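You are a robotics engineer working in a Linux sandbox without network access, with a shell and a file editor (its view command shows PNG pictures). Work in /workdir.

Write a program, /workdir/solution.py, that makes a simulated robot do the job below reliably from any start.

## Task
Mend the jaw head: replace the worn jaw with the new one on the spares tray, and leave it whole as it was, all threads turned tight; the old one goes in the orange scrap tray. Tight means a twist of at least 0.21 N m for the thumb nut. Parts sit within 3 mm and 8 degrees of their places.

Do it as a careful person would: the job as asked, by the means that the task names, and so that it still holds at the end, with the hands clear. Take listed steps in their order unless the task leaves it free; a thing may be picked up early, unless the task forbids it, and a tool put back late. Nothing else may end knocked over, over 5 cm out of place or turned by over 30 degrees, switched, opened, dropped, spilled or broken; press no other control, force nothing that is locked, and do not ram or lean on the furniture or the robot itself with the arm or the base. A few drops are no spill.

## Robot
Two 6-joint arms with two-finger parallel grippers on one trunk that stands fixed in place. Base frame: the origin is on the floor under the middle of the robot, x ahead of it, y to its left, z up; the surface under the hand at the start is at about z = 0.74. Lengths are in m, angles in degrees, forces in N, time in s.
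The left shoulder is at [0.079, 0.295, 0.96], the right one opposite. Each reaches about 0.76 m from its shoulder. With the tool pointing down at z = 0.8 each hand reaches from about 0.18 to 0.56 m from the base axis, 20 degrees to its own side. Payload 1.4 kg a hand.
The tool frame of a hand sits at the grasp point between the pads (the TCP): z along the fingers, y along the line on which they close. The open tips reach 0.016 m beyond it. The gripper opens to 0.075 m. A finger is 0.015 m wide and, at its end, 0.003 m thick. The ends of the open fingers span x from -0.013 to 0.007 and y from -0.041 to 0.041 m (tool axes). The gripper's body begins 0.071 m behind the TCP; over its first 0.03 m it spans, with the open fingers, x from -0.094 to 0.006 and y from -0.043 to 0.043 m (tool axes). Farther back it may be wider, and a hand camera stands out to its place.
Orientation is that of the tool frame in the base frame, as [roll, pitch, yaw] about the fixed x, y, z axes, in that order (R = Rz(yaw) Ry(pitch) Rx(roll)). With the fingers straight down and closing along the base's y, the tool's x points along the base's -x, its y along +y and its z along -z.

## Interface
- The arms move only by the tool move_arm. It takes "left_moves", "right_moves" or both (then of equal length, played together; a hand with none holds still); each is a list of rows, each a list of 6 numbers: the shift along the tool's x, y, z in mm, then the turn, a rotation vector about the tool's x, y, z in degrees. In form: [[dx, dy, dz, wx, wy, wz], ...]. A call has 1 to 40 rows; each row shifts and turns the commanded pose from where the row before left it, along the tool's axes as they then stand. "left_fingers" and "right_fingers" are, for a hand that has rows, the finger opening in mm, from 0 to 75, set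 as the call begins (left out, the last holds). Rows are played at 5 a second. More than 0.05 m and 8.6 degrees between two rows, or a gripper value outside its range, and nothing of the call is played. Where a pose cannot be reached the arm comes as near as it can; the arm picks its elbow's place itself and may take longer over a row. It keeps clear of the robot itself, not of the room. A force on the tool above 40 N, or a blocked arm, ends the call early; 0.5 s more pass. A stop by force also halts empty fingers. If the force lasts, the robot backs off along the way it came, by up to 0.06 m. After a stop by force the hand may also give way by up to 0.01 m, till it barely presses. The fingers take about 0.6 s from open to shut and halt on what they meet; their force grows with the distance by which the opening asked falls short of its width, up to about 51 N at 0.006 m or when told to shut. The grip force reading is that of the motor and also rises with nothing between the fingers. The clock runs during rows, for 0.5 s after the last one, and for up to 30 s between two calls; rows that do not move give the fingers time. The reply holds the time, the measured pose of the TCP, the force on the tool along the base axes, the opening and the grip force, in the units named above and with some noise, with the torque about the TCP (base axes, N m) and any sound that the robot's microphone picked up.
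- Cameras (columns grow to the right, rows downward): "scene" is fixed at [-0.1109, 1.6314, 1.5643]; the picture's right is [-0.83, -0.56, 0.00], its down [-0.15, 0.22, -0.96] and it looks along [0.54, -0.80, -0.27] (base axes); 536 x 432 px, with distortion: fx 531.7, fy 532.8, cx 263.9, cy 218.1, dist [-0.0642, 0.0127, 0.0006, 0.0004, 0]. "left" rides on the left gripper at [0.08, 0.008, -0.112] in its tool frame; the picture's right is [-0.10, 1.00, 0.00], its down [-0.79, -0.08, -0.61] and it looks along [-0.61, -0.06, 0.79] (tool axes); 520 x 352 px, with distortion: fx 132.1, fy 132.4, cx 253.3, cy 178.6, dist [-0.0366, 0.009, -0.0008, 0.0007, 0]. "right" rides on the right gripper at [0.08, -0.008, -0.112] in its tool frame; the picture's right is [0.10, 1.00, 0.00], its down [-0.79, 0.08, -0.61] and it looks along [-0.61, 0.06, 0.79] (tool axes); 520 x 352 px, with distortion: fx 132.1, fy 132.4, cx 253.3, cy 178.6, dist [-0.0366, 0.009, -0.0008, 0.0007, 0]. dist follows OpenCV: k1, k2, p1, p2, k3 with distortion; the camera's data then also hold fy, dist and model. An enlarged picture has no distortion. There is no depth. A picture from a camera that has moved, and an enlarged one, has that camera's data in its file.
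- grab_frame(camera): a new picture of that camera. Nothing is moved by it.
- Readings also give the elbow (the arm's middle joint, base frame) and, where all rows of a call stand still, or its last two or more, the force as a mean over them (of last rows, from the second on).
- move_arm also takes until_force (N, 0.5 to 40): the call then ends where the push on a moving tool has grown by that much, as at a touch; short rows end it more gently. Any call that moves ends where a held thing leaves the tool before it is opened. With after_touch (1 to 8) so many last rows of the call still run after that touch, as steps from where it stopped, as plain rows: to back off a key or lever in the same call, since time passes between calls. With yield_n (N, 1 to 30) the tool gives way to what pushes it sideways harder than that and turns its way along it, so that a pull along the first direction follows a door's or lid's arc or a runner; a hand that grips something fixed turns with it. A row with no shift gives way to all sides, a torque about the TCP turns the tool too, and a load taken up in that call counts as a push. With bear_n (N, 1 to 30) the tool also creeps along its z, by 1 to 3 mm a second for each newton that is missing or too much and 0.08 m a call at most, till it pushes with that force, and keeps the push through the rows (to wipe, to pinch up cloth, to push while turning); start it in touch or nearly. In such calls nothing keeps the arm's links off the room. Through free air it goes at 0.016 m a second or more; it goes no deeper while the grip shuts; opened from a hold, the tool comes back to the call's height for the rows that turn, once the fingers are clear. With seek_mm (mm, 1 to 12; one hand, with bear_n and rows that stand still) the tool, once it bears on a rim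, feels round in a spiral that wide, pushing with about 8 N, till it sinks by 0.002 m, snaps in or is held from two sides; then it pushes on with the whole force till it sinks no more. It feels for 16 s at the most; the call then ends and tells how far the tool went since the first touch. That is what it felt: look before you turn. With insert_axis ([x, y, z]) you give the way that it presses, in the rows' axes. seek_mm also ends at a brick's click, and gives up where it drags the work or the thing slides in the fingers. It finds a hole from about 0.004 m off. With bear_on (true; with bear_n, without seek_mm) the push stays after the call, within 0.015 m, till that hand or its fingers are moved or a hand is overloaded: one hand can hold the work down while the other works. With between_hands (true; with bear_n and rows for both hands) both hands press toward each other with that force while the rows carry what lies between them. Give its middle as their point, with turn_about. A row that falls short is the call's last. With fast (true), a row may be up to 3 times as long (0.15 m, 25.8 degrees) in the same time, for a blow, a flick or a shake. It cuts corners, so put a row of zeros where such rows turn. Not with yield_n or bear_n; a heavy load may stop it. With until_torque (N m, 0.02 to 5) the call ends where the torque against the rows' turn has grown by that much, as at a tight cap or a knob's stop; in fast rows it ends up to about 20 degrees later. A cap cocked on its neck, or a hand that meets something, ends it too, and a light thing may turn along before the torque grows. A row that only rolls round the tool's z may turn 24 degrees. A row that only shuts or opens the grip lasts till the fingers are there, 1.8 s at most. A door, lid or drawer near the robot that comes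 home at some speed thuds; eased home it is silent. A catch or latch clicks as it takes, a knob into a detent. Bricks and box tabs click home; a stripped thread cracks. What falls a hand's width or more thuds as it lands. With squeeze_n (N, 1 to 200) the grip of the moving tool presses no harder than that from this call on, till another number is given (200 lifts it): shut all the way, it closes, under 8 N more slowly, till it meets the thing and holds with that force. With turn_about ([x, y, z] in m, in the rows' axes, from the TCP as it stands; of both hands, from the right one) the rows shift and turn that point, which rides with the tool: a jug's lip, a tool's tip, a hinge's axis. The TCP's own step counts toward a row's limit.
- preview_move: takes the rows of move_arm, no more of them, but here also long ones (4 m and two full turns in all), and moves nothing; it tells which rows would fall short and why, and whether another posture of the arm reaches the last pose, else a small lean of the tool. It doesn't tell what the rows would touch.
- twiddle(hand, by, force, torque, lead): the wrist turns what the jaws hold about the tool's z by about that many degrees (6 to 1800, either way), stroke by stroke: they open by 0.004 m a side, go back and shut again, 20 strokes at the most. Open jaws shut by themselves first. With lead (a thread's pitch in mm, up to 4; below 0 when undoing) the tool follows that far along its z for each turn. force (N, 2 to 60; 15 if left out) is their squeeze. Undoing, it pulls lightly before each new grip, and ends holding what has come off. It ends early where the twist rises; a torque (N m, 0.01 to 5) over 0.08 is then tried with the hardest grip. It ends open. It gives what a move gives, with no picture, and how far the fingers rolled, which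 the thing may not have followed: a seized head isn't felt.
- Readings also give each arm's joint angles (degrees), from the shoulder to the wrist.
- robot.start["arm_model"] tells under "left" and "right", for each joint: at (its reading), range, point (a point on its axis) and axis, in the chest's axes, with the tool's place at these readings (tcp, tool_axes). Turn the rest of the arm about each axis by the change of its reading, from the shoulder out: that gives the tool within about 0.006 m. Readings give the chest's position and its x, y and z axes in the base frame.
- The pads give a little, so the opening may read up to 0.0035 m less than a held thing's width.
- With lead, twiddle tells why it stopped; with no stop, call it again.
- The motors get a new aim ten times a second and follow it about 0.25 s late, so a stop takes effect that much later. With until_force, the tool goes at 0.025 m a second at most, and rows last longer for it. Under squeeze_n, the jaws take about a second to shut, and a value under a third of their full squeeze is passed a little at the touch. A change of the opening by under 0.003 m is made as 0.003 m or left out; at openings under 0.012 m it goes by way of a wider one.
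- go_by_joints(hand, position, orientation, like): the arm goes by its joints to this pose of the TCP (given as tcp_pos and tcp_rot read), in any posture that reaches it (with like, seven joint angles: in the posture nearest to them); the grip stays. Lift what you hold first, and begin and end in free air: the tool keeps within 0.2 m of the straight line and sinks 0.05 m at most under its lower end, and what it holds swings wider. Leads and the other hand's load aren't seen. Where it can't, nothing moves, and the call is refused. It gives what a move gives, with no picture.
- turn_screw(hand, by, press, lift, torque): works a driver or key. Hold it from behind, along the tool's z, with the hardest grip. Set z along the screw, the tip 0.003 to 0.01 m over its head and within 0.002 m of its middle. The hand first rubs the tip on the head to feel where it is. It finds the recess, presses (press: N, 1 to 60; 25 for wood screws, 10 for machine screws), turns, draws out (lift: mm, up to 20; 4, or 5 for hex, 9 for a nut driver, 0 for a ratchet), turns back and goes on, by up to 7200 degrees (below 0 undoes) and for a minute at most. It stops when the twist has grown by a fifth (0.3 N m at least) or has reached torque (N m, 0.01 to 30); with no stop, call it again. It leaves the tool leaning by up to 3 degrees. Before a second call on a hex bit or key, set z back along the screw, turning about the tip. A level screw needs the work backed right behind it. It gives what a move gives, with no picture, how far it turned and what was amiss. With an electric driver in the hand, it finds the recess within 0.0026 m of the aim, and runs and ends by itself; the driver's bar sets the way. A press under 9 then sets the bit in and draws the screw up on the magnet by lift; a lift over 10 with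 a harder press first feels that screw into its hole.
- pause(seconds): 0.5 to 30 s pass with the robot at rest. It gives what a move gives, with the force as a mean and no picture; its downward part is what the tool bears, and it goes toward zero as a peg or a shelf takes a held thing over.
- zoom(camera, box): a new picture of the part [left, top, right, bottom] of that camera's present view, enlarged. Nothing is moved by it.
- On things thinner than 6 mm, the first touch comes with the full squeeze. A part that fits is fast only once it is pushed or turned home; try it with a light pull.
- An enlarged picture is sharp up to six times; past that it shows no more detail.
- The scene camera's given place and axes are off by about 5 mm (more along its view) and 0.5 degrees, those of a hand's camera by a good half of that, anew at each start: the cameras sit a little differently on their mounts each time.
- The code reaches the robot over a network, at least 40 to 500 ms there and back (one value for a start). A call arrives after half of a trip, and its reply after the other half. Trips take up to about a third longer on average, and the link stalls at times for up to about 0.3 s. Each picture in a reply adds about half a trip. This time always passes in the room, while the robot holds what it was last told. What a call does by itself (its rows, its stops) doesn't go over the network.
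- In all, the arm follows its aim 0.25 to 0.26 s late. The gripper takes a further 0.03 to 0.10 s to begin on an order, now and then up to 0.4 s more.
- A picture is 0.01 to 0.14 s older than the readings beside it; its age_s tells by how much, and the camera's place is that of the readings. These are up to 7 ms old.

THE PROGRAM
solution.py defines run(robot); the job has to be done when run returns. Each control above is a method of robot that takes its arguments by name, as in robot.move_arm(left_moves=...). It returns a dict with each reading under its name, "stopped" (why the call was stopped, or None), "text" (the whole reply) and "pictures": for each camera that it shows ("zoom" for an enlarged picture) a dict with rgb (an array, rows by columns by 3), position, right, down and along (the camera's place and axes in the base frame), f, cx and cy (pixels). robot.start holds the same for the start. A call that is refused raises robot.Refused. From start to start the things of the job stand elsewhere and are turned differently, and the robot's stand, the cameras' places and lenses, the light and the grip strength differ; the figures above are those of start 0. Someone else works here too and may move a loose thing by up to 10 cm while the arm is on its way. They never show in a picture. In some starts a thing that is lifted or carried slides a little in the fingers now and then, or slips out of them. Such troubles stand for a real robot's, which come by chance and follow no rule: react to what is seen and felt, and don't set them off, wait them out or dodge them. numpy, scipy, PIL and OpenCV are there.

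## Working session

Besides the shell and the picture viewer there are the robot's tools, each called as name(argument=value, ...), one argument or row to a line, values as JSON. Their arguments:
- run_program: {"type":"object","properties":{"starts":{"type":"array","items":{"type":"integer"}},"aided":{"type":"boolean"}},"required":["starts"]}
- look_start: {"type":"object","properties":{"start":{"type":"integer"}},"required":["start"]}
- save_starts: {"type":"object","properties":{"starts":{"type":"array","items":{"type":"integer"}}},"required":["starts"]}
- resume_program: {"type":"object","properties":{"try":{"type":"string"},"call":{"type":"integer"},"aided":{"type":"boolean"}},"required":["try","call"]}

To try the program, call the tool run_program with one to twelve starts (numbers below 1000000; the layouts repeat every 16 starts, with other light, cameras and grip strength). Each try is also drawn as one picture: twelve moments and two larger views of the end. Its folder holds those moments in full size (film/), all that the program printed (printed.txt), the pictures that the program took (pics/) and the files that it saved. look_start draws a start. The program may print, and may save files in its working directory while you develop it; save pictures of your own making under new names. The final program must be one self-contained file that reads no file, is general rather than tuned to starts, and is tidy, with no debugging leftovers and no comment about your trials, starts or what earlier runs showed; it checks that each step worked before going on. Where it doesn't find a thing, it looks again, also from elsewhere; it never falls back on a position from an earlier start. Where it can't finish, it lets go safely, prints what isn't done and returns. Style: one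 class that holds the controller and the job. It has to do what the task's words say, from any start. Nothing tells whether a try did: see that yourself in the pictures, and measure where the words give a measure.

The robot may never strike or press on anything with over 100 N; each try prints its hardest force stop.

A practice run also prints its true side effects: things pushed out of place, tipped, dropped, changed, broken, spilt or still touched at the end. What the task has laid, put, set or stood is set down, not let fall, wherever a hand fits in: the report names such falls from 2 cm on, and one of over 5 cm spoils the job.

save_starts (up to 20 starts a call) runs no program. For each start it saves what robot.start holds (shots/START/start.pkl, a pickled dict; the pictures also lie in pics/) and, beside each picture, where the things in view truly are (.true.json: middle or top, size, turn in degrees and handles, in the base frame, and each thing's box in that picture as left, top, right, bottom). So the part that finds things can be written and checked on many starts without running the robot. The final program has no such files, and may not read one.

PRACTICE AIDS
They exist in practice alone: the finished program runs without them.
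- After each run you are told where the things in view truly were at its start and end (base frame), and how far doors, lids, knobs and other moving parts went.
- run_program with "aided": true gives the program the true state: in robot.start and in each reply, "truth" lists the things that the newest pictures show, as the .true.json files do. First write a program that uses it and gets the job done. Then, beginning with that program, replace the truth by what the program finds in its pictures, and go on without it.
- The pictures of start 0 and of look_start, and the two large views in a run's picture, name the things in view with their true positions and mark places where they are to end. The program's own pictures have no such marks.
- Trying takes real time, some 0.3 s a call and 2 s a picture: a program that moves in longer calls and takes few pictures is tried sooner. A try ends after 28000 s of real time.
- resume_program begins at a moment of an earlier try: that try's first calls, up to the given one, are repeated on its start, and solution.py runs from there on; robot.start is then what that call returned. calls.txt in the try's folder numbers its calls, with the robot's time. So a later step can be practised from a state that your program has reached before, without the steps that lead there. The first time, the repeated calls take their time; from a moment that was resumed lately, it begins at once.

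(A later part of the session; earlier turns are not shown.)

```bash
cd /workdir; cat dev/job.py | sed -n 1,520p
```

```text
from parts import *

# ---------------------------------------------------------------- the robot and the job

SIDES = ('left', 'right')
JOINTS = [0, 1, 3, 4, 5, 6]                             # of the seven readings, those that belong to a real joint
ELBOW_RANGE = (22, 140)                                 # short of both the stretched and the folded arm
STIFFNESS = np.array([80.0, 80, 80, 10, 10, 10])        # of the joints, N m per radian
WIGGLE = np.array([0.8, 0.7, -0.9, 1.5, 1.5, 1.5])      # degrees that shake each joint out of its friction
BODY_FRONT, BODY_TOP = 188, 867                         # the robot's own body, in the base frame
HAND_BALLS = (((-44, 0, -87), 47), ((-15, 0, -35), 36), ((80, 0, -112), 10), ((0, 0, 0), 25))
CAMERA_HOUSING = prism(rect(9, 108, -35, 35), -150, -92)

TILTS = (20, 12, 28, 4, 36, 43)                         # of the fingers in a grasp, the handiest first
ODD_TILTS = (-10, -25, -45, 51, -135, 141, -70, 110, -60, 120, -85, 95, -100, 80, -115, 65, 47, -42, 137, -132)
AIM_SHIFTS = ((0, 0), (-1.8, 0), (0, 0), (1.8, 0), (-1, 1.5), (-1, -1.5), (-3.5, 0))
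STROKES = ((10, 85), (15, 72), (20, 60), (25, 55), (28, 48), (32, 40))      # tilt and half swing round a nut
MAP_HALF, MAP_CELL = 450, 5                             # the map of the bare table
TRAVEL_HEIGHT = 135
NUT_OPENING = 42
HARD_GRIP, LIGHT_GRIP = 100, 30                         # N
TIGHT, TWIST_AIMED = 0.21, 0.34                         # N m


class JawHeadJob:
    """Mends the jaw head. Poses are 4 x 4 matrices in mm, in the head's own frame unless they say otherwise."""

    def __init__(self, robot):
        self.robot = robot
        self.reading = robot.start
        self.head = frame([0, 0, 740])
        self.arms = [self.make_arm(side) for side in SIDES]
        self.worker = self.active = self.worn = None
        self.sightings = []
        self.bare = np.zeros((2 * MAP_HALF // MAP_CELL + 1,) * 2, bool)
        self.parts = []
        self.jaws = [self.add_part(f'jaw {k + 1}', 'jaw', jaw_seat(angle)) for k, angle in enumerate(POCKETS)]
        self.ring = self.add_part('cam ring', 'ring', frame([0, 0, 56]))
        self.bridge = self.add_part('funnel bridge', 'bridge', frame([0, 0, 65]))
        self.nuts = [self.add_part(f'{side} thumb nut', 'nut', frame([0, y, 73]))
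                     for side, y in zip(('right', 'left'), STUDS)]
        self.new = self.add_part('new jaw', 'jaw')
        self.spares = self.make_tray('spares tray', 'green', 135, 117, 16)
        self.scrap = self.make_tray('scrap tray', 'orange', 146, 116, 30)

    def add_part(self, name, kind, seat=None):
        part = SimpleNamespace(name=name, kind=kind, seat=seat, pose=seat, seated=seat is not None, lost=seat is None,
                               dropped=False, box=box_of(KINDS[kind]['shape']), **KINDS[kind])
        self.parts.append(part)
        return part

    def make_tray(self, name, colour, length, width, height):
        box = np.array([[-length / 2, -width / 2, 0], [length / 2, width / 2, height]])
        rim = shape([loop(rect(*box[:, 0] + [d, -d], *box[:, 1] + [d, -d]), height) for d in (1, 6)])
        return SimpleNamespace(name=name, colour=colour, box=box, shape=rim, pose=None, whole=False, area=2500.0)

    def make_arm(self, side):
        """An arm's model and state. offsets: the errors of its joint readings; fix: the tool's remaining error at the
        last look; sag: how far it rests off its command; mount, grip: the tool in the camera, the part in the tool."""
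        model = self.robot.start['arm_model'][side]
        chest = frame(np.array(self.reading['chest position']) * 1000, R=np.array(self.reading['chest axes']).T)
        axes = np.array(model['axis'])[JOINTS] @ chest[:3, :3].T
        tcp = chest @ frame(np.array(model['tcp']) * 1000, R=np.array(model['tool_axes']).T)
        arm = SimpleNamespace(side=side, rest=np.array(model['at'])[JOINTS],
                              limits=np.array(model['range'], float)[JOINTS] + [1, -1],
                              points=apply(chest, np.array(model['point'])[JOINTS] * 1000),
                              axes=axes / np.linalg.norm(axes, axis=1)[:, None],
                              tcp=frame(tcp[:3, 3], R=Rotation.from_matrix(tcp[:3, :3]).as_matrix()),
                              offsets=np.zeros(6), fix=np.zeros(6), sag=np.zeros(6),
                              shut=False, held=None, grip=None, load=0.0, finger_shots=[], measured=False)
        arm.limits[2] = ELBOW_RANGE
        arm.command = self.read_pose(arm)
        arm.q = self.read_joints(arm)
        arm.lens = dict(self.robot.start['pictures'][side])
        arm.mount = arm.given_mount = inv(camera_pose(arm.lens)) @ arm.command
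        return arm

    # ------------------------------------------------------------ readings

    def read_pose(self, arm):
        R = Rotation.from_euler('xyz', self.reading[arm.side + '_tcp_rot'], degrees=True).as_matrix()
        return frame(np.array(self.reading[arm.side + '_tcp_pos']) * 1000, R=R)

    def read_joints(self, arm):
        return inverse(arm, self.read_pose(arm), np.array(self.reading[arm.side + '_joint angles'])[JOINTS])[0]

    def gap(self, arm):
        return self.reading[arm.side + '_finger_gap'] * 1000

    def torque(self, arm):
        """The torque on the tool about the vertical (N m); a nut that resists tightening makes it positive."""
        return self.reading[arm.side + '_ft_torque'][2]

    def modelled(self, arm, q):
        """Where the arm's model puts the tool at these readings."""
        return inv(self.head) @ forward(arm, q + arm.offsets)[0]

    def tool(self, arm):
        """Where the tool truly is, as far as the readings and the last look tell."""
        return nudged(self.modelled(arm, self.read_joints(arm)), arm.fix)

    def droop(self, arm, q):
        """How far the soft joints give under the weight in the hand (degrees)."""
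        if not arm.load:
            return np.zeros(6)
        T, J = forward(arm, q)
        force = np.array([0, 0, -arm.load])
        moment = np.cross(T[:3, :3] @ apply(arm.grip, arm.held.middle), force)
        return np.degrees((np.degrees(J[:3].T @ force) + J[3:].T @ moment) / 1000 / STIFFNESS)

    def aim(self, arm):
        """Where the tool should come to rest with its present command."""
        return nudged(self.modelled(arm, arm.q + self.droop(arm, arm.q)), arm.fix + arm.sag)

    def lag(self, arm):
        """How far the tool is off its aim; it grows when the hand presses or pulls on something."""
        return difference(self.tool(arm), self.aim(arm))

    def camera(self, arm):
        return self.tool(arm) @ inv(arm.mount)

    def azimuth(self, arm, point):
        """The direction of a point as seen from the arm's shoulder."""
        d = np.asarray(point)[:3] - apply(inv(self.head), arm.points[0])
        return np.degrees(np.arctan2(d[1], d[0]))

    def span(self, arm, point):
        """The level distance of a point from the arm's shoulder."""
        return np.linalg.norm((np.asarray(point)[:3] - apply(inv(self.head), arm.points[0]))[:2])

    def place_of(self, part):
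        return next((self.tool(arm) @ arm.grip for arm in self.arms if arm.held is part), part.pose)

    # ------------------------------------------------------------ moving

    def solve(self, arm, T, near=None):
        """Motor angles that bring the tool to T, and the room left to the joints' limits."""
        if near is None:
            swing = wrap(self.azimuth(arm, T[:3, 3]) + heading(self.head))
            roll = wrap(bearing(T) + heading(self.head) - swing)
            near = np.array([swing * arm.axes[0, 2], 25, 70, 60, 90, roll * np.sign(arm.axes[5, 2])])
        give = arm.offsets + self.droop(arm, near)
        q, miss = inverse(arm, self.head @ nudged(T, -arm.fix - arm.sag), near + give, *(arm.limits.T + give))
        q = q - arm.offsets - self.droop(arm, q)
        return q, -miss if miss else min((q - arm.limits[:, 0]).min(), (arm.limits[:, 1] - q).min())

    def play(self, arm, path, fingers=None, **options):
        """Sends the arm through a list of motor angles; tells whether it got to their end.

        The rows are rounded as the robot rounds them, or its command would drift away from the one kept here."""
        if fingers is not None:
            options[arm.side + '_fingers'], arm.shut = float(fingers), fingers == 0
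        path = np.clip(path, *(arm.limits.T + [[-0.5], [0.5]]))
        path = [q for step in zip([arm.q, *path], path) for q in halved(arm, *step)]
        for start in range(0, len(path), 40):
            rows, pose = [], arm.command
            for q in path[start:start + 40]:
                step = twist(inv(pose) @ forward(arm, q)[0])
                rows.append([*step[:3].round(1).tolist(), *step[3:].round(2).tolist()])
                pose = pose @ untwist(rows[-1])
            self.reading = self.robot.move_arm(**{arm.side + '_moves': rows}, **options)
            stopped = self.reading['stopped'] or 'out of reach' in self.reading['text']
            arm.command, arm.q = (self.read_pose(arm), self.read_joints(arm)) if stopped else (pose, q)
            self.noted(arm)
            if arm.held is not None and self.gap(arm) < width_in(arm.held, inv(arm.grip)) - 5:
                part = self.let_go(arm)
                part.dropped = True
                raise self.lose(part, 'slipped out of the fingers')
            if stopped and ('until_torque' in options or 'until_force' in options):
                return False
            if stopped:
                raise RuntimeError(f'the {arm.side} arm was stopped on its way')
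        return True

    def lose(self, part, how):
        """Marks the part as one to search for, and gives the error that tells why."""
        part.lost, part.seated = True, False
        return RuntimeError(f'the {part.name} {how}')

    def line(self, arm, poses, speed=30.0, spin=7.5, slack=30.0):
        """Motor angles along straight lines through the poses; the wrist turns the way that stays within its range."""
        path, q, A = [], arm.q, self.aim(arm)
        for B in poses:
            out = [self.azimuth(arm, T[:3, 3]) for T in (A, B)]
            swing = wrap(bearing(B) - out[1]) - wrap(bearing(A) - out[0]) + wrap(out[1] - out[0])
            rest = difference(frame(yaw=-swing) @ B, A)[3:]
            shift = B[:3, 3] - A[:3, 3]
            n = int(np.ceil(max(np.linalg.norm(shift) / speed, np.hypot(swing, np.linalg.norm(rest)) / spin, 1e-3)))
            for s in np.arange(1, n + 1) / n:
                R = frame(yaw=s * swing) @ turn(s * rest) @ A
                q, room = self.solve(arm, frame(A[:3, 3] + s * shift, R=R[:3, :3]), q)
                if room < -slack:
                    raise RuntimeError(f'the {arm.side} arm does not reach far enough')
                path.append(q)
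            A = B
        return path

    def move(self, arm, *poses, settle=False, speed=30.0, fingers=None, **options):
        """A settled move ends with a dying wiggle, which leaves every joint in the middle of its friction and play."""
        path = self.line(arm, poses, speed)
        path.append(path[-1])
        if settle:
            wiggle = [WIGGLE * size * (-1) ** k for k, size in enumerate(np.linspace(1.5, 0.2, 16))]
            path += [path[-1] + swing for swing in wiggle] + [path[-1]] * 2
        arrived = self.play(arm, path, fingers, **options)
        if settle:
            lag = self.lag(arm)
            arm.sag = arm.sag + lag * (0.8 if np.linalg.norm(lag[:3]) > 4.5 else 0.4)
        return arrived

    def set_fingers(self, arm, opening, rows=4, **options):
        self.play(arm, [arm.q] * rows, opening, **options)

    def in_base(self, arm, x, y, z, yaw, tilt):
        """A pose given in the base frame, with y and yaw counted toward the arm's own side."""
        out = 1 if arm.side == 'left' else -1
        return inv(self.head) @ pointing([x, out * y, z], out * yaw, tilt)

    def call_up(self, arm):
        """Makes this arm the one at work: the other makes way, and an arm that has not worked yet is measured."""
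        if self.active is not arm:
            if self.active is not None:
                self.park(self.active)
            self.active = arm
        if not arm.measured:
            self.study_head(arm)

    def aloft(self, T):
        """The pose lifted until the fingers clear the head and the hand clears the robot's body."""
        return raised(T, max(0, TRAVEL_HEIGHT - T[2, 3], TRAVEL_HEIGHT + 60 - apply(T, HAND_BALLS[0][0])[2]))

    def crossing(self, arm, goal):
        """The way to above the goal at a safe height: straight, or else as evenly turning joints would go."""
        ends = [self.aloft(T) for T in (self.aim(arm), goal)]
        try:
            self.line(arm, ends, slack=8.0)
            return ends
        except RuntimeError:
            between = np.linspace(self.solve(arm, ends[0], arm.q)[0], self.solve(arm, ends[1])[0], 7)[1:-1]
            return [ends[0], *[self.aloft(self.modelled(arm, q)) for q in between], ends[1]]

    def travel(self, arm, goal, **options):
        """Up to a safe height, across and down."""
        start = self.aim(arm)
        near = np.linalg.norm((goal - start)[:2, 3]) < 15 and abs(wrap(bearing(goal) - bearing(start))) < 10
        way = [] if near else self.crossing(arm, goal)
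        self.move(arm, *way, goal, speed=30.0 if arm.held is None else 15.0, **options)

    def park(self, arm):
        self.travel(arm, self.in_base(arm, 290, 400, 960, 10, 20))

    # ------------------------------------------------------------ looking

    def snap(self, arm, points, least=44.0):
        """An enlarged picture that takes in the points."""
        P = apply(inv(self.camera(arm)), points)
        uv = pixels(arm.lens, P[P[:, 2] > 15] if (P[:, 2] > 15).any() else np.array([[0, 0, 1.0]]))
        size = np.array(arm.lens['rgb'].shape[1::-1], float)
        low, high = np.clip(uv.min(0), 0, size), np.clip(uv.max(0), 0, size)
        half = size / size[0] * np.clip(((high - low + 6) / 2 * size[0] / size).max(), least, size[0] / 2)
        middle = np.clip((low + high) / 2, half, size - half)
        box = [int(round(v)) for v in (*(middle - half), *(middle + half))]
        return self.robot.zoom(camera=arm.side, box=box)['pictures']['zoom']

    def wide(self, arm):
        return self.robot.grab_frame(camera=arm.side)['pictures'][arm.side]

    def hand_in_view(self, arm):
        return moved_solids(gripper_solids(round(self.gap(arm), 1)), arm.mount)

    def blockers(self, arm, part=None):
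        """The solids, in the camera's frame, that may hide the part, or else the head."""
        view = inv(self.camera(arm))
        solids = self.hand_in_view(arm)
        if part is not None:
            solids += moved_solids(BASE['solids'], view)
        for other in self.parts:
            if other is not part and not other.lost and (part is not None or not other.seated):
                solids += moved_solids(other.shape['solids'], view @ self.place_of(other))
        return solids

    def head_shape(self):
        return merge((BASE, np.eye(4)), *[(p.shape, p.pose) for p in self.parts if p.seated and not p.lost])

    def fits(self, pic, view, s, guesses, blockers, radius, step, keep=4, colour=None, **options):
        """The fits that start from the search's likeliest poses, the best first: pose (world), share, count."""
        reach = float(np.clip(1.2 * step * pic['f'] / max(40, (view @ guesses[0])[2, 3]), 3, 12))
        likeliest = search(pic, view, s, guesses, lattice(radius, step), step, blockers, keep, colour)
        found = [refine([(pic, s)], view @ T, blockers, reach, **options) for T in likeliest]
        found.sort(key=quality, reverse=True)
        return [(inv(view) @ T, share, count) for T, share, count in found] or [(guesses[0], 0.0, 0)]

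    def look_at_head(self, arm, doubt=0.0, note=False):
        """Measures where the tool truly is from a picture of the head, and gives that picture."""
        s = self.head_shape()
        pic = self.snap(arm, prism_corners(rect(-62, 78, -100, 100), 0, 90))
        view, blockers = inv(self.camera(arm)), self.blockers(arm)
        T, share, count = refine([(pic, s)], view, blockers, 7)
        if share < 0.75 or doubt:
            guesses = [frame([0, 0, z], yaw) for z in (-9, 0, 9) for yaw in (-4, 0, 4)]
            found = self.fits(pic, view, s, guesses, blockers, max(doubt, 16), 4)[0]
            if found[1] > share:
                T, share, count = view @ found[0], *found[1:]
        self.log('head', arm.side, round(share, 2), count, twist(inv(view) @ T))
        self.show('head', pic, T, s, blockers)
        if share < 0.66 or count < 100:
            return None
        q = self.read_joints(arm)
        if note:
            self.sightings.append((arm, q, inv(T)))
            self.calibrate()
        arm.fix = difference(inv(T) @ arm.mount, self.modelled(arm, q))
        return pic

    def look_at_fingers(self, arm):
        """Measures how the camera sits on the hand."""
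        gap = self.gap(arm)
        pic = self.snap(arm, apply(self.tool(arm), [[6, y * (gap / 2 + 14), z] for y in (-1, 1) for z in (26, -42)]))
        arm.finger_shots.append((pic, finger_shape(gap)))
        shifts = ([3, 0, -4], [-3, 0, 4], [3, 0, 2], [-3, 0, -2], [0, 3, 0], [0, -3, 0])
        fits = [refine(arm.finger_shots, T, reach=12, give=(3, 3, 4, .3, .3, .3), anchor=arm.given_mount)
                for T in [arm.mount] + [arm.given_mount @ frame(d) for d in shifts]]
        arm.mount, share, _ = max(fits, key=lambda f: f[1])
        self.log('fingers', arm.side, round(share, 2), twist(inv(arm.given_mount) @ arm.mount))
        return share

    def close_up(self, arm, part, pose, margin):
        """An enlarged picture of the part at this pose."""
        margins = margin * np.vstack([np.eye(3), -np.eye(3)])
        return self.snap(arm, np.vstack([points_of(part, pose) + d for d in margins]))

    def leeway(self, pose, give=(8, 8, 5, 1, 1, 8)):
        """How far a part that lies level may be off (mm, degrees), in its own axes."""
        return np.sqrt(np.square(np.reshape(give, (2, 3))) @ np.square(pose[:3, :3])).ravel()

    def measure(self, arm, part, give=None):
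        """Fits the part's pose in a close picture; tells whether it was found about where it was expected."""
        held = arm.held is part
        view, blockers, guess = inv(self.camera(arm)), self.blockers(arm, part), self.place_of(part)
        give = np.array(give, float) if give else np.full(6, 5.0) if held else self.leeway(guess)
        pic = self.close_up(arm, part, guess, 8)
        T, share, count = refine([(pic, part.shape)], view @ guess, blockers, 10, give)
        if share < 0.8:
            swings = [self.tool(arm)[:3, 1] * a for a in (-24, -16, -8, 8, 16, 24)] if held else []
            swings += [(0, 0, a) for a in (-8, 0, 8)]
            guesses = [raised(tipped(guess, apply(guess, part.pad), s), z) for s in swings for z in (-8, -4, 0, 4, 8)]
            found = self.fits(pic, view, part.shape, guesses, blockers, min(14, 2 * give[0]), 2, give=give)[0]
            if found[1] > share + 0.03:
                T, share, count = view @ found[0], *found[1:]
        self.log('measure', part.name, round(share, 2), count, twist(inv(view @ guess) @ T), 'at', twist(inv(view) @ T))
        self.show(part.name, pic, T, part.shape, blockers)
        if share < 0.64 or count < 20:
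            return False
        part.pose = inv(view) @ T
        if held:
            arm.grip = inv(arm.mount) @ T
        return True

    def calibrate(self):
        """Fits the head's place and the joints' offsets to all sightings of the head."""
        def misfit(x):
            head = frame(x[:3], x[3])
            rows = [x[4:] / 2.0, [(x[2] - 740) / 5.0]]
            for arm, q, camera in self.sightings:
                offsets = x[4 + 6 * SIDES.index(arm.side):][:6]
                rows.append(difference(head @ camera @ arm.mount, forward(arm, q + offsets)[0]) / [1, 1, 1, .2, .2, .2])
            return np.concatenate(rows)

        guess = np.r_[self.head[:3, 3], heading(self.head), self.arms[0].offsets, self.arms[1].offsets]
        x = least_squares(misfit, guess, method='lm').x
        self.head = frame(x[:3], x[3])
        for k, arm in enumerate(self.arms):
            arm.offsets, arm.fix = x[4 + 6 * k:10 + 6 * k], np.zeros(6)
        self.log('calib', x, np.abs(misfit(x)[13:]).max())

    # ------------------------------------------------------------ getting to know the bench

    def find_head(self):
        """Looks over the table for the red base plate and checks each red patch against the head's shape."""
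        s = self.head_shape()
        for y, yaw in ((230, -10), (330, 15), (160, -35)):
            for arm in self.arms:
                self.move(arm, self.in_base(arm, 330, y, 990, yaw, 22))
            patches_seen = []
            for arm in self.arms:
                for pose, _, area in patches(self.wide(arm), self.camera(arm), 'red', [450, 0], 520, [20], 5, 45):
                    if 3000 < area < 40000 and self.span(arm, pose[:3, 3]) < 620:
                        patches_seen.append((self.span(arm, pose[:3, 3]), arm, pose[:3, 3]))
            for _, arm, p in sorted(patches_seen, key=lambda f: f[0])[:3]:
                pic = self.snap(arm, prism_corners(rect(-135, 135, -135, 135), 0, 60) + [p[0], p[1], 0])
                view, blockers = inv(self.camera(arm)), self.blockers(arm)
                guesses = [frame([p[0], p[1], 0], a) for a in range(0, 360, 6)]
                rough = self.fits(pic, view, s, guesses, blockers, 54, 6)[0]
                guesses = [frame([*rough[0][:2, 3], z], heading(rough[0]) + a)
                           for z in (-20, -10, 0, 10, 20) for a in (-3, 0, 3)]
                fine = self.fits(pic, view, s, guesses, blockers, 28, 4)[0]
                found, share, count = max(rough, fine, key=lambda f: f[1])
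                self.log('find', arm.side, p, share, count, twist(found))
                self.show('find', pic, view @ found, s, blockers)
                if share > 0.66 and count > 150:
                    self.sightings.append((arm, self.read_joints(arm), inv(view @ found)))
                    self.head = self.head @ frame([*found[:2, 3], 0], heading(found))
                    self.calibrate()
                    return
        raise RuntimeError('the jaw head was not found')

    def study_head(self, arm):
        """Looks at the head from several sides, which gives the errors of this arm and of its camera."""
        reach, out = self.span(arm, np.zeros(3)), self.azimuth(arm, np.zeros(3))
        if reach < 530:
            stands = [(-40, 0, 190, 0, 20), (0, 10, 160, 50, 20), (0, -10, 160, -50, 20), (-90, 0, 150, 0, 15)]
        else:
            stands = [(430 - reach, 0, 220, 0, 20), (470 - reach, -50, 170, 20, 28), (440 - reach, 60, 170, -25, 22)]
        seen, share, arm.finger_shots = 0, 0.0, []
        for k, (x, y, z, yaw, tilt) in enumerate(stands):
            self.travel(arm, frame(yaw=out) @ pointing([x, y, z], yaw, tilt), settle=True, fingers=(60, 30, 45, 75)[k])
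            share = self.look_at_fingers(arm)
            if self.look_at_head(arm, doubt=0 if seen else 40, note=True) is not None:
                seen += 1
                self.scan(arm)
        if seen < 2 or share < 0.5:
            raise RuntimeError(f'the {arm.side} hand could not be measured against the head')
        own = [s for s in self.sightings if s[0] is arm]
        self.sightings = [s for s in self.sightings if s[0] is not arm] + own[-seen:]
        self.calibrate()
        arm.measured = True

    def scan(self, arm):
        """Notes where the table is bare, and where the trays stand, by their colours."""
        pic, camera = self.wide(arm), self.camera(arm)
        mask, seen, grid = plan_view(pic, camera, plain(pic), (0, 0), MAP_HALF, MAP_CELL, 0)
        mask = (mask > 0.9) & seen & (np.linalg.norm(grid - camera[:3, 3], axis=-1) < 2.2 * camera[2, 3])
        mask[mask] = ~hidden(apply(inv(camera), grid[mask]), np.zeros(3), self.hand_in_view(arm))
        labels = cv2.connectedComponents(mask.astype(np.uint8), connectivity=4)[1]
        beside_head = labels[mask & (box_distance(grid, np.eye(4), HEAD_BOX) < 60)]
        if len(beside_head):
            self.bare |= labels == np.bincount(beside_head).argmax()
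        for tray in (self.spares, self.scrap):
            heights = [1, tray.box[1, 2] - 1]
            for pose, sides, area in patches(pic, camera, tray.colour, (0, 0), MAP_HALF + 120, heights, 3, 24):
                whole = np.abs(sides - 2 * tray.box[1, :2]).max() < 9 and area > 6000
                better = whole or not tray.whole and tray.area < area < 20000
                if better and min(self.span(a, pose[:3, 3]) for a in self.arms) < 750:
                    tray.pose, tray.whole, tray.area = pose, whole, area
                    self.log('patch', tray.name, twist(pose), sides, whole)
        self.show('scan', pic, inv(camera), BASE, [])

    def survey(self):
        """Finds the head, gives the work on it to the nearer arm, and finds both trays."""
        if self.worker is None:
            self.find_head()
            self.worker, self.active = sorted(self.arms, key=lambda arm: self.span(arm, np.zeros(3)))
        self.call_up(self.worker)
        for tray in (self.spares, self.scrap):
            if not tray.whole:
                self.find_tray(tray)

    def nearest_arm(self, point):
        arm = min(self.arms, key=lambda arm: self.span(arm, point) - 100 * (arm is self.active))
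        self.call_up(arm)
        return arm

    def find_tray(self, tray):
        """Looks for a tray where it was last seen, and else all over the table."""
        places = [] if tray.pose is None else [tray.pose[:3, 3]]
        tray.whole, tray.area = False, 2500.0
        for place in places + [apply(inv(self.head), [480, y, 740]) for y in (-150, -400, 150, 400)] + places:
            arm = self.nearest_arm(place)
            for stand in self.stands_over(arm, place)[:3 if tray.pose is not None else 1]:
                self.travel(arm, stand, fingers=75)
                self.scan(arm)
                if tray.whole:
                    return
        raise RuntimeError(f'the {tray.name} was not found')

    def find_new_jaw(self):
        self.find_tray(self.spares)
        self.new.pose = raised(self.spares.pose, TRAY_FLOOR)
        self.find(self.new)

    def stands_over(self, arm, middle):
        """Poses from which the camera has the table round this point in view; none is behind the head."""
        span, out = self.span(arm, middle), self.azimuth(arm, middle)
        level_with_head = span + (10 - middle[0]) / max(np.cos(np.radians(out)), 0.1)
        ahead, tilt = np.clip(min(span - 40, level_with_head), 260, 470) - span, np.interp(span, [220, 500], [0, 24])
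        poses = [frame([*middle[:2], 0], out) @ pointing([ahead + x, y, z], yaw, tilt)
                 for x, y, z, yaw in ((0, 0, 165, 0), (0, -40, 165, 30), (0, 40, 165, -30), (-50, 0, 230, 0))]
        return [T for T in poses if self.solve(arm, T)[1] > 3 and self.clear_of_body(T)]

    def find(self, part):
        """Searches for a loose part from several sides of its last known place, then ever farther from it."""
        last = part.pose[:3, 3] * [1, 1, 0]
        places = [last + d for d in sorted(lattice(400, 170), key=np.linalg.norm)]
        places = [p for p in places[1:]
                  if apply(self.head, p)[0] > 160 and min(self.span(arm, p) for arm in self.arms) < 620]
        near = [p for p in places if np.linalg.norm(p - last) < 250]
        tour = [(last, slice(0, 2)), *[(p, slice(0, 1)) for p in near],
                (last, slice(2, 4)), *[(p, slice(1, 2)) for p in places]]
        for place, views in tour:
            arm = self.nearest_arm(place)
            for stand in self.stands_over(arm, place)[views]:
                self.travel(arm, stand, settle=True, fingers=75)
                self.scan(arm)
                eye = self.camera(arm)[:3, 3]
                for fits in self.sightings_of(arm, part, place):
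                    pose = self.confirm(arm, part, fits, eye)
                    if pose is not None:
                        return self.note_found(part, pose)
        raise RuntimeError(f'the {part.name} was not found')

    def sightings_of(self, arm, part, place):
        """The things near the place that may be the part, the likeliest first, each as a list of fits."""
        found = []
        for rough in self.spot(arm, part, place):
            found.append(self.make_out(arm, part, rough))
            if found[-1] and found[-1][0][1] > 0.9:
                break
        return sorted(filter(None, found), key=lambda fits: -merit(fits[0]))[:2]

    def spot(self, arm, part, place):
```

```bash
cd /workdir; cat dev/job.py | sed -n 520,900p
```

```text
    def spot(self, arm, part, place):
        """The likeliest poses of a part that lies in any way near the place, on the table or on the head."""
        middles = place + lattice(125, 50)
        pic = self.snap(arm, np.vstack([p + prism_corners(ngon(0, 0, 36 + part.box[1, 1], 4), 0, 40) for p in middles]))
        on_head = middles[box_distance(middles, np.eye(4), HEAD_BOX) < 10]
        view, rough = inv(self.camera(arm)), []
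        for points in [middles] + [on_head + [0, 0, z] for z in (20, 55, 75) if len(on_head)]:
            guesses = [frame(p) @ T for p in points for poses in lies(part) for T in poses]
            rough += self.fits(pic, view, part.shape, guesses, self.hand_in_view(arm), 36, 3, 8, part.colour,
                               give=(8, 8, 8, 3, 3, 3))
        eye = self.camera(arm)[:3, 3]

        def sight_line(thing, pose):
            return unit(apply(pose, thing.middle) - eye)

        taken = [sight_line(p, p.pose) for p in self.parts if p.kind == part.kind and p is not part and not p.lost]
        poses = []
        for pose, share, _ in sorted(rough, key=quality, reverse=True):
            if share > 0.55 and all(np.linalg.norm(sight_line(part, pose) - line) > 0.05 for line in taken):
                taken.append(sight_line(part, pose))
                poses.append(pose)
                self.log('rough', round(share, 2), twist(pose))
        self.show('search ' + part.name, pic, view @ (poses or [part.pose])[0], part.shape, self.hand_in_view(arm))
        return poses[:4]

    def make_out(self, arm, part, rough):
        """The fits that a close picture allows for a part seen about at the rough pose, the best first."""
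        pic = self.close_up(arm, part, rough, 10 + part.box[1, 1] / 3)
        view, blockers = inv(self.camera(arm)), self.blockers(arm, part)
        middle, level = apply(rough, part.middle), points_of(part, rough)[:, 2].min()
        line = self.camera(arm)[:3, 3] - middle
        found = []
        for poses in lies(part):
            height = apply(poses[0], part.middle)[2]
            feet = [middle + line * (level + z + height - middle[2]) / line[2] - [0, 0, height] for z in (-8, 0, 8)]
            guesses = [frame(p) @ T for p in feet for T in poses]
            tried = self.fits(pic, view, part.shape, guesses, blockers, 12, 2, give=self.leeway(poses[0]))
            found.append(max(tried, key=merit))

        def sound(candidates):
            kept = []
            for pose, share, count in sorted(candidates, key=merit, reverse=True):
                fresh = share > 0.7 and not any(alike(part, pose, f[0]) for f in kept)
                if fresh and self.is_plausible(part, pose, pic, view, blockers, share):
                    kept.append((pose, share, count))
            return kept

        fits = sound(found)
        if not fits or fits[0][1] < 0.9:
            leaning = self.leaning_fits(arm, pic, part, middle)
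            fits = sound(fits + [(T, share - 0.04, count) for T, share, count in leaning])
        self.log('found', part.name, [(round(f[1], 2), f[2], apply(f[0], part.middle).round(), round(lean(f[0]))) for f in fits[:4]], 'level', [(round(f[1], 2), f[2]) for f in found[:len(part.falls) + 1]])
        self.show('found ' + part.name, pic, view @ max(fits or found, key=merit)[0], part.shape, blockers)
        return fits[:4]

    def leaning_fits(self, arm, pic, part, middle):
        """Fits of a part that may lean in any way and lie at any height on the line of sight through middle."""
        view, blockers, line = inv(self.camera(arm)), self.blockers(arm, part), self.camera(arm)[:3, 3] - middle
        size = np.linalg.norm(part.shape['edges'][:, :3] - part.middle, axis=1).max()
        slides = [line * (z - middle[2]) / line[2] for z in range(8, 120, 17)]
        slides = np.array(slides[:3] + [d for d in slides[3:] if box_distance(middle + d, np.eye(4), HEAD_BOX) < size])
        small = shrunk(pic, min(1.0, 45 * np.linalg.norm(line) / size / pic['f']))
        shifts = (lattice(size / 2, size / 10)[:, None] + slides).reshape(-1, 3)
        guesses = [frame(middle) @ T for T in attitudes(part)]
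        likely = search(small, view, part.shape, guesses, shifts, size / 10, self.hand_in_view(arm), 100, part.colour)
        poses = [view @ T for T in likely]

        def refined(picture, starts, reach):
            found = [refine([(picture, part.shape)], T, blockers, reach, np.full(6, 10)) for T in starts]
            return sorted(found, key=merit, reverse=True)

        fits = refined(pic, [f[0] for f in refined(small, poses, 5)[:10]], 7)
        fits += refined(pic, [T for f in fits[:1] for T in lookalikes(part, f[0])], 7)
        return [(inv(view) @ T, share, count) for T, share, count in fits]

    def confirm(self, arm, part, fits, eye):
        """The pose, of those fitted from eye, that a picture from another side bears out best, if it bears out any."""
        middle = apply(fits[0][0], part.middle)
        stands = sorted(self.stands_over(arm, middle),
                        key=lambda T: unit((T @ inv(arm.mount))[:3, 3] - middle) @ unit(eye - middle))
        for stand in stands[:2]:
            self.travel(arm, stand, settle=True, fingers=75)
            pic = self.close_up(arm, part, fits[0][0], 16)
            view, blockers = inv(self.camera(arm)), self.blockers(arm, part)
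            guesses = [[frame(unit(eye - middle) * d) @ f[0] for d in (-8, -4, 0, 4, 8)] for f in fits]
            checks = [max(self.fits(pic, view, part.shape, g, blockers, 4, 2, give=(6, 6, 6, 2, 2, 2)), key=merit)
                      for g in guesses]
            first, (pose, share, _) = max(zip(fits, checks), key=lambda pair: merit(pair[0]) + merit(pair[1]))
            self.log('confirm', [(round(f[1], 2), f[2]) for f in checks], twist(pose))
            self.show('confirm ' + part.name, pic, view @ pose, part.shape, blockers)
            if share > 0.7 and share + first[1] > 1.55 and self.is_plausible(part, pose, pic, view, blockers, share):
                return pose
        return None

    def is_plausible(self, part, pose, pic, view, blockers, share):
        """Whether a fitted pose is mostly in view, takes up nothing else's room and shows the part's colour."""
        seen = seen_edges(pic, view @ pose, part.shape, blockers)[:, :3]
        core = apply(view @ pose, 0.5 * seen + 0.5 * np.array(part.middle))
        others = [s for p in self.parts if p is not part and p.kind == part.kind and not p.lost
                  for s in moved_solids(p.shape['solids'], view @ self.place_of(p))]
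        if len(seen) < max(40, 0.55 * len(seen_edges(pic, view @ pose, part.shape))) or any_within(core, others):
            return False
        if part.colour is None or share > 0.88:
            return True
        inner = pixels(pic, apply(view @ pose, 0.8 * seen + 0.2 * np.array(part.middle)))
        return sample(colours(pic)[part.colour].astype(np.float32), inner[None]).mean() > 0.2

    def note_found(self, part, pose):
        """Takes the pose as the part's own; a nut that stands straight on its stud counts as seated."""
        swing = heading(pose) - heading(part.pose)
        part.pose, part.lost = pose @ frame(yaw=wrap(swing, part.period) - swing if lean(pose) < 45 else 0), False
        off = pose[:3, 3] - part.seat[:3, 3] if part.kind == 'nut' else np.inf * np.ones(3)
        part.seated = np.linalg.norm(off[:2]) < 7 and abs(off[2]) < 14 and lean(pose) < 12

    def stands_over_jaws(self):
        out = self.azimuth(self.worker, np.zeros(3))
        return [frame(yaw=out) @ pointing([20, 0, 135], yaw, 20) for yaw in (0, 40, -40)]

    def tell_worn_jaw(self):
        """The worn jaw is the one whose top is much darker and less yellow than those of the others."""
        arm, dullness = self.worker, []
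        self.call_up(arm)
        top = np.array([[x, y, 36.2] for x in (-11, -8, -5, -2, 10, 13) for y in (-6, -3, 0, 3, 6)], float)
        for stand in self.stands_over_jaws():
            self.travel(arm, stand, settle=True, fingers=75)
            pic = self.look_at_head(arm)
            if pic is None:
                continue
            shine = []
            for jaw in self.jaws:
                P = apply(inv(self.camera(arm)) @ jaw.seat, top)
                P = P[~hidden(P, np.zeros(3), self.blockers(arm, jaw))]
                enough = len(P) > 8
                shine.append(np.median(sample(tones(pic), pixels(pic, P)[None])[0] @ [1, 0, 1.5]) if enough else np.nan)
            dullness.append(np.nanmedian(shine) - np.array(shine))
            mean = np.nan_to_num(np.nanmean(dullness, axis=0))
            self.log('darkness', dullness[-1])
            if len(dullness) > 1 and np.diff(np.sort(mean))[-1] > 0.2:
                self.worn = self.jaws[int(mean.argmax())]
                self.worn.name, self.worn.colour, self.new.seat = 'worn jaw', None, self.worn.seat
                return
        raise RuntimeError('the worn jaw could not be told from the others')

    # ------------------------------------------------------------ planning

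    def things_but(self, part):
        return [t for t in (self.spares, self.scrap, *self.parts) if t is not part and t.pose is not None]

    def clear_of_body(self, T):
        """Whether the hand keeps well off the robot's own body, which stands before the table up to chest height."""
        for middle, radius in HAND_BALLS:
            x, _, z = apply(self.head @ T, middle)
            if np.hypot(max(0, x - BODY_FRONT), max(0, z - BODY_TOP)) < radius + 16:
                return False
        return True

    def play_for_fingers(self, part, pose, grasp):
        """How much wider than the part the fingers can open round it without the hand touching anything."""
        points = np.vstack([BASE['edges'][:, :3]] + [points_of(t, t.pose) for t in self.things_but(part)])
        points = np.vstack([apply(inv(raised(pose @ grasp, z)), points) for z in (0, 15, 30, 50)])
        points = points[(np.abs(points[:, :2]).max(1) < 110) & (points[:, 2] < 18)]
        for play in (18, 13, 8):
            if not any_within(points, gripper_solids(width_in(part, grasp) + play) + [CAMERA_HOUSING]):
                return play
        return 0

    def room(self, arm, part, pose, grasp):
        """Degrees left to the joints' limits at and above a grasp; below 0 where the grasp cannot be made.

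        A tight place, or an approach that the arm can only nearly follow, counts as little room."""
        T = pose @ grasp
        roll = wrap(bearing(T) - self.azimuth(arm, T[:3, 3]))
        if T[2, 2] > -0.64 or abs(T[2, 1]) > 0.6 or abs(roll) > 125 or self.span(arm, T[:3, 3]) > 710:
            return -90.0
        if (T @ inv(arm.mount))[2, 3] < 28 or apply(T, [-94, 0, -71])[2] < 8 or not self.clear_of_body(T):
            return -90.0
        room = {18: 90, 13: 10, 8: 5, 0: -90}[self.play_for_fingers(part, pose, grasp)]
        if room > 0:
            room = min(room, self.solve(arm, raised(T, -5))[1])
        if room > 0:
            above = self.solve(arm, raised(T, max(40, TRAVEL_HEIGHT - 25 - T[2, 3])))[1]
            room = min(room, max(above, 5) if above > -10 else above)
        return room

    def ways(self, part, arms, odd=False):
        """The ways (arm, the tool's pose in the part's frame) of holding the part, the handiest first.

        The odd ones serve for a part that has fallen over or lies in a tight place."""
        up = part.pose[2, :3] if odd else np.zeros(3)
        floor = (part.shape['edges'][:, :3] @ up).min()
        grips = [(frame(pad + up * max(0, 10 + floor - pad @ up)) @ turn([roll, 0, 0]), yaws)
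                 for pad, roll, yaws in ((part.pad, 0, part.yaws), *part.holds * odd)]
        return [(arm, grip @ pointing([0, 0, 0], yaw, tilt))
                for grip, yaws in grips for tilt in TILTS + ODD_TILTS * odd for yaw in yaws for arm in arms]

    def taking(self, arm, part, grasp, least):
        """The grasp, if it has this much room where the part lies; a nut may be taken from any side."""
        def awkwardness(twin):
            T = part.pose @ twin
            return abs(wrap(bearing(T) - self.azimuth(arm, T[:3, 3]))) + 300 * abs(T[2, 1])

        twins = [frame(yaw=a) @ grasp for a in range(0, 360, 10 if part.kind == 'nut' else 360)]
        twins.sort(key=awkwardness)
        return next((twin for twin in twins if self.room(arm, part, part.pose, twin) > least), None)

    def free_spots(self, part, cost, turns):
        """Poses on the bare table that keep clear of everything else, place by place in the order of their cost."""
        ticks = np.arange(-MAP_HALF, MAP_HALF + 1, MAP_CELL)
        grid = np.stack(np.broadcast_arrays(ticks[:, None], ticks[None, :], 0.0), -1)
        space = cv2.distanceTransform(np.pad(self.bare, 1).astype(np.uint8), cv2.DIST_L2, 5)[1:-1, 1:-1] * MAP_CELL + 12
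        boxes = [(np.eye(4), HEAD_BOX)] + [(t.pose, t.box) for t in self.things_but(part)]
        space = np.min([space, *[box_distance(grid, *box) for box in boxes]], axis=0)
        usable = (space > 35) & (apply(self.head, grid)[..., 0] > 280)

        def cramped(p):
            return 1.5 * max(0, 350 - apply(self.head, p)[0])

        def clear(pose, margin):
            cells = np.rint((points_of(part, pose)[::3, :2] + MAP_HALF) / MAP_CELL).astype(int)
            return space[tuple(np.clip(cells, 0, len(ticks) - 1).T)].min() > margin

        places = grid[::3, ::3][usable[::3, ::3]]
        choices = [(cost(p) + cramped(p) + extra, margin, p) for p in places for margin, extra in ((42, 0), (28, 70))]
        for _, margin, p in sorted(choices, key=lambda c: c[0]):
            poses = [frame(p) @ T for T in turns if clear(frame(p) @ T, margin)]
            if poses:
                yield poses

    def plan(self, part, goals, ways):
        """The next carry toward one of the goals: arm, grasp, pose, and whether that pose is a goal."""
        for least in (12, 8, 4):
            ends = []
            for arm, grasp in ways:
                goal = next((g for g in goals if self.room(arm, part, g, grasp) > least), None)
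                if goal is not None:
                    ends.append((arm, grasp))
                    taking = self.taking(arm, part, grasp, least) if lean(part.pose) < 45 else None
                    if taking is not None:
                        return arm, taking, goal, True
            for carry in self.relays(part, ends[0], least) if ends else ():
                return *carry, False
        raise self.lose(part, 'cannot be carried from where it lies')

    def relays(self, part, end, least):
        """Carries (arm, grasp, pose) to the bare table after which the way end can take the part.

        A part that has fallen over is stood up by quarter turns about the line on which the fingers close."""
        def quarters(grasp):
            return round(lean(laid(part, grasp)) / 90)

        arms = sorted(self.arms, key=lambda arm: arm is not self.active)
        ways = sorted(self.ways(part, arms, odd=True), key=lambda way: quarters(way[1]))
        takings = ((arm, grasp, self.taking(arm, part, grasp, least)) for arm, grasp in ways)
        for arm, grasp, taking in islice((t for t in takings if t[2] is not None), 4):
            nexts = [w for w in ways if w[0] is arm and quarters(w[1]) == quarters(grasp) - 1] or [end]
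            down = laid(part, grasp)

            def cost(p):
                stretch = max(abs(self.span(a, p) - 340) for a in (arm, nexts[0][0]))
                return stretch + 0.1 * np.linalg.norm(p - part.pose[:3, 3])

            def room(T):
                now = self.room(arm, part, T, grasp)
                if now < least:
                    return now
                return min(now, max(self.room(a, part, levelled(T, part.middle), g) for a, g in nexts))

            for poses in islice(self.free_spots(part, cost, [frame(yaw=a) @ down for a in range(0, 360, 10)]), 40):
                rooms = [room(T) for T in poses]
                if max(rooms) > least:
                    yield arm, taking, poses[int(np.argmax(rooms))]

    def spot_aside(self, arm, part):
        """A free place for the held part, nearby and out of the other arm's way."""
        other = next(a for a in self.arms if a is not arm)
        here, grasp = self.place_of(part)[:3, 3] * [1, 1, 0], inv(arm.grip)
        down = laid(part, grasp)
        unturned = bearing(self.tool(arm)) - bearing(down @ grasp)
        turns = [frame(yaw=unturned + a) @ down for a in sorted(range(-150, 181, 30), key=abs)]

        def cost(p):
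            in_the_way = part.box[1, 1] / 60 * max(0, 600 - self.span(other, p))
            return np.linalg.norm(p - here) + max(0, self.span(arm, p) - 470) + in_the_way

        for poses in self.free_spots(part, cost, turns):
            for pose in poses:
                if self.room(arm, part, pose, grasp) > 16:
                    return pose
        raise RuntimeError(f'there is no room to lay the {part.name} down')

    # ------------------------------------------------------------ handling parts

    def close_on(self, arm, part, squeeze=HARD_GRIP):
        """Shuts the fingers; tells whether they hold the part as they should."""
        grasp = inv(part.pose) @ self.tool(arm)
        self.set_fingers(arm, 0, 6, squeeze_n=squeeze)
        if abs(self.gap(arm) - width_in(part, grasp) + 0.4) > 2.0:
            self.state(arm, 'BAD GRIP')
            self.set_fingers(arm, width_in(part, grasp) + 14)
            return False
        if part.kind == 'nut':
            part.pose = part.pose @ frame(yaw=bearing(grasp))
        arm.held, arm.grip = part, inv(self.tool(arm)) @ part.pose
        return True

    def let_go(self, arm):
        """Notes that the hand no longer holds its part, and gives that part."""
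        part, part.pose = arm.held, self.place_of(arm.held)
        arm.held, arm.load = None, 0.0
        return part

    def sight(self, arm, part):
        """Looks again where the hand is in relation to the part; tells whether the part was seen."""
        return self.look_at_head(arm) is not None if part.seated else self.measure(arm, part)

    def take(self, arm, part, grasp):
        """Picks the part up; grasp is the tool's pose in the part's frame."""
        self.call_up(arm)
        goal = part.pose @ grasp
        opening = width_in(part, grasp) + max(8, self.play_for_fingers(part, part.pose, grasp))
        self.travel(arm, raised(goal, max(30, 72 - goal[2, 3])), settle=True, fingers=opening)
        for attempt in range(5):
            if not self.sight(arm, part):
                raise self.lose(part, 'is not where it was')
            off = difference(self.tool(arm), part.pose @ grasp)
            if np.linalg.norm(off[:3]) < 1.0 + 0.5 * attempt and np.linalg.norm(off[3:]) < 2.0:
                break
            self.move(arm, part.pose @ grasp, settle=True, speed=12)
        self.state(arm, 'round')
        if not self.close_on(arm, part):
            raise RuntimeError(f'the fingers did not get hold of the {part.name}')
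        start = self.tool(arm)
        arm.load, part.seated = part.weight, False
        self.move(arm, start, raised(start, part.entry + 10), speed=3)
        self.state(arm, 'lifted')

    def set_down(self, arm, pose):
        """Sets the held part down on whatever lies at the pose's height, and lifts the hand clear."""
        part = arm.held
        self.travel(arm, raised(pose, 25) @ inv(arm.grip), settle=True)
        self.measure(arm, part)
        goal = pose @ inv(arm.grip)
        self.move(arm, raised(goal, 8), raised(goal, -4), speed=4)
        arm.load = 0.0
        for depth in (8, 14, 20, 26):
            self.move(arm, raised(goal, -depth), speed=4)
            self.state(arm, 'down')
            if self.lag(arm)[2] > 5:
                break
        if self.lag(arm)[2] <= 5 or self.place_of(part)[2, 3] > pose[2, 3] + 9:
            arm.load = part.weight
            for x, y in np.rint((points_of(part, pose)[:, :2] + MAP_HALF) / MAP_CELL).astype(int):
                self.bare[x - 2:x + 3, y - 2:y + 3] = False
            raise RuntimeError(f'the {part.name} does not come to stand there')
        self.release(arm)
        part.pose, part.dropped = levelled(part.pose, part.middle), False
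        if lean(pose) > 2 or not self.measure(arm, part):
            part.lost = True
            self.find(part)

    def release(self, arm):
        """Eases the push, opens the fingers and lifts them clear."""
        self.move(arm, raised(self.tool(arm), -1))
        opening = self.gap(arm) + 16
        self.let_go(arm)
        self.set_fingers(arm, opening)
        self.move(arm, raised(self.aim(arm), 32), speed=8, settle=True)

    def pick_for(self, part, goals, ways):
        """Takes the part for its next carry toward one of the goals; gives arm, pose and whether that is a goal."""
        if part.lost:
            self.find(part)
        arm, grasp, pose, last = self.plan(part, goals, ways)
        self.log('plan', part.name, arm.side, bearing(grasp), tilt_of(grasp), twist(pose), last)
        self.take(arm, part, grasp)
        return arm, pose, last

    def fetch(self, part, goals, ways):
        """Takes the part so that it can be carried to a goal, changing hands or grip on the table if need be."""
        for _ in range(7):
            arm, pose, last = self.pick_for(part, goals, ways)
```

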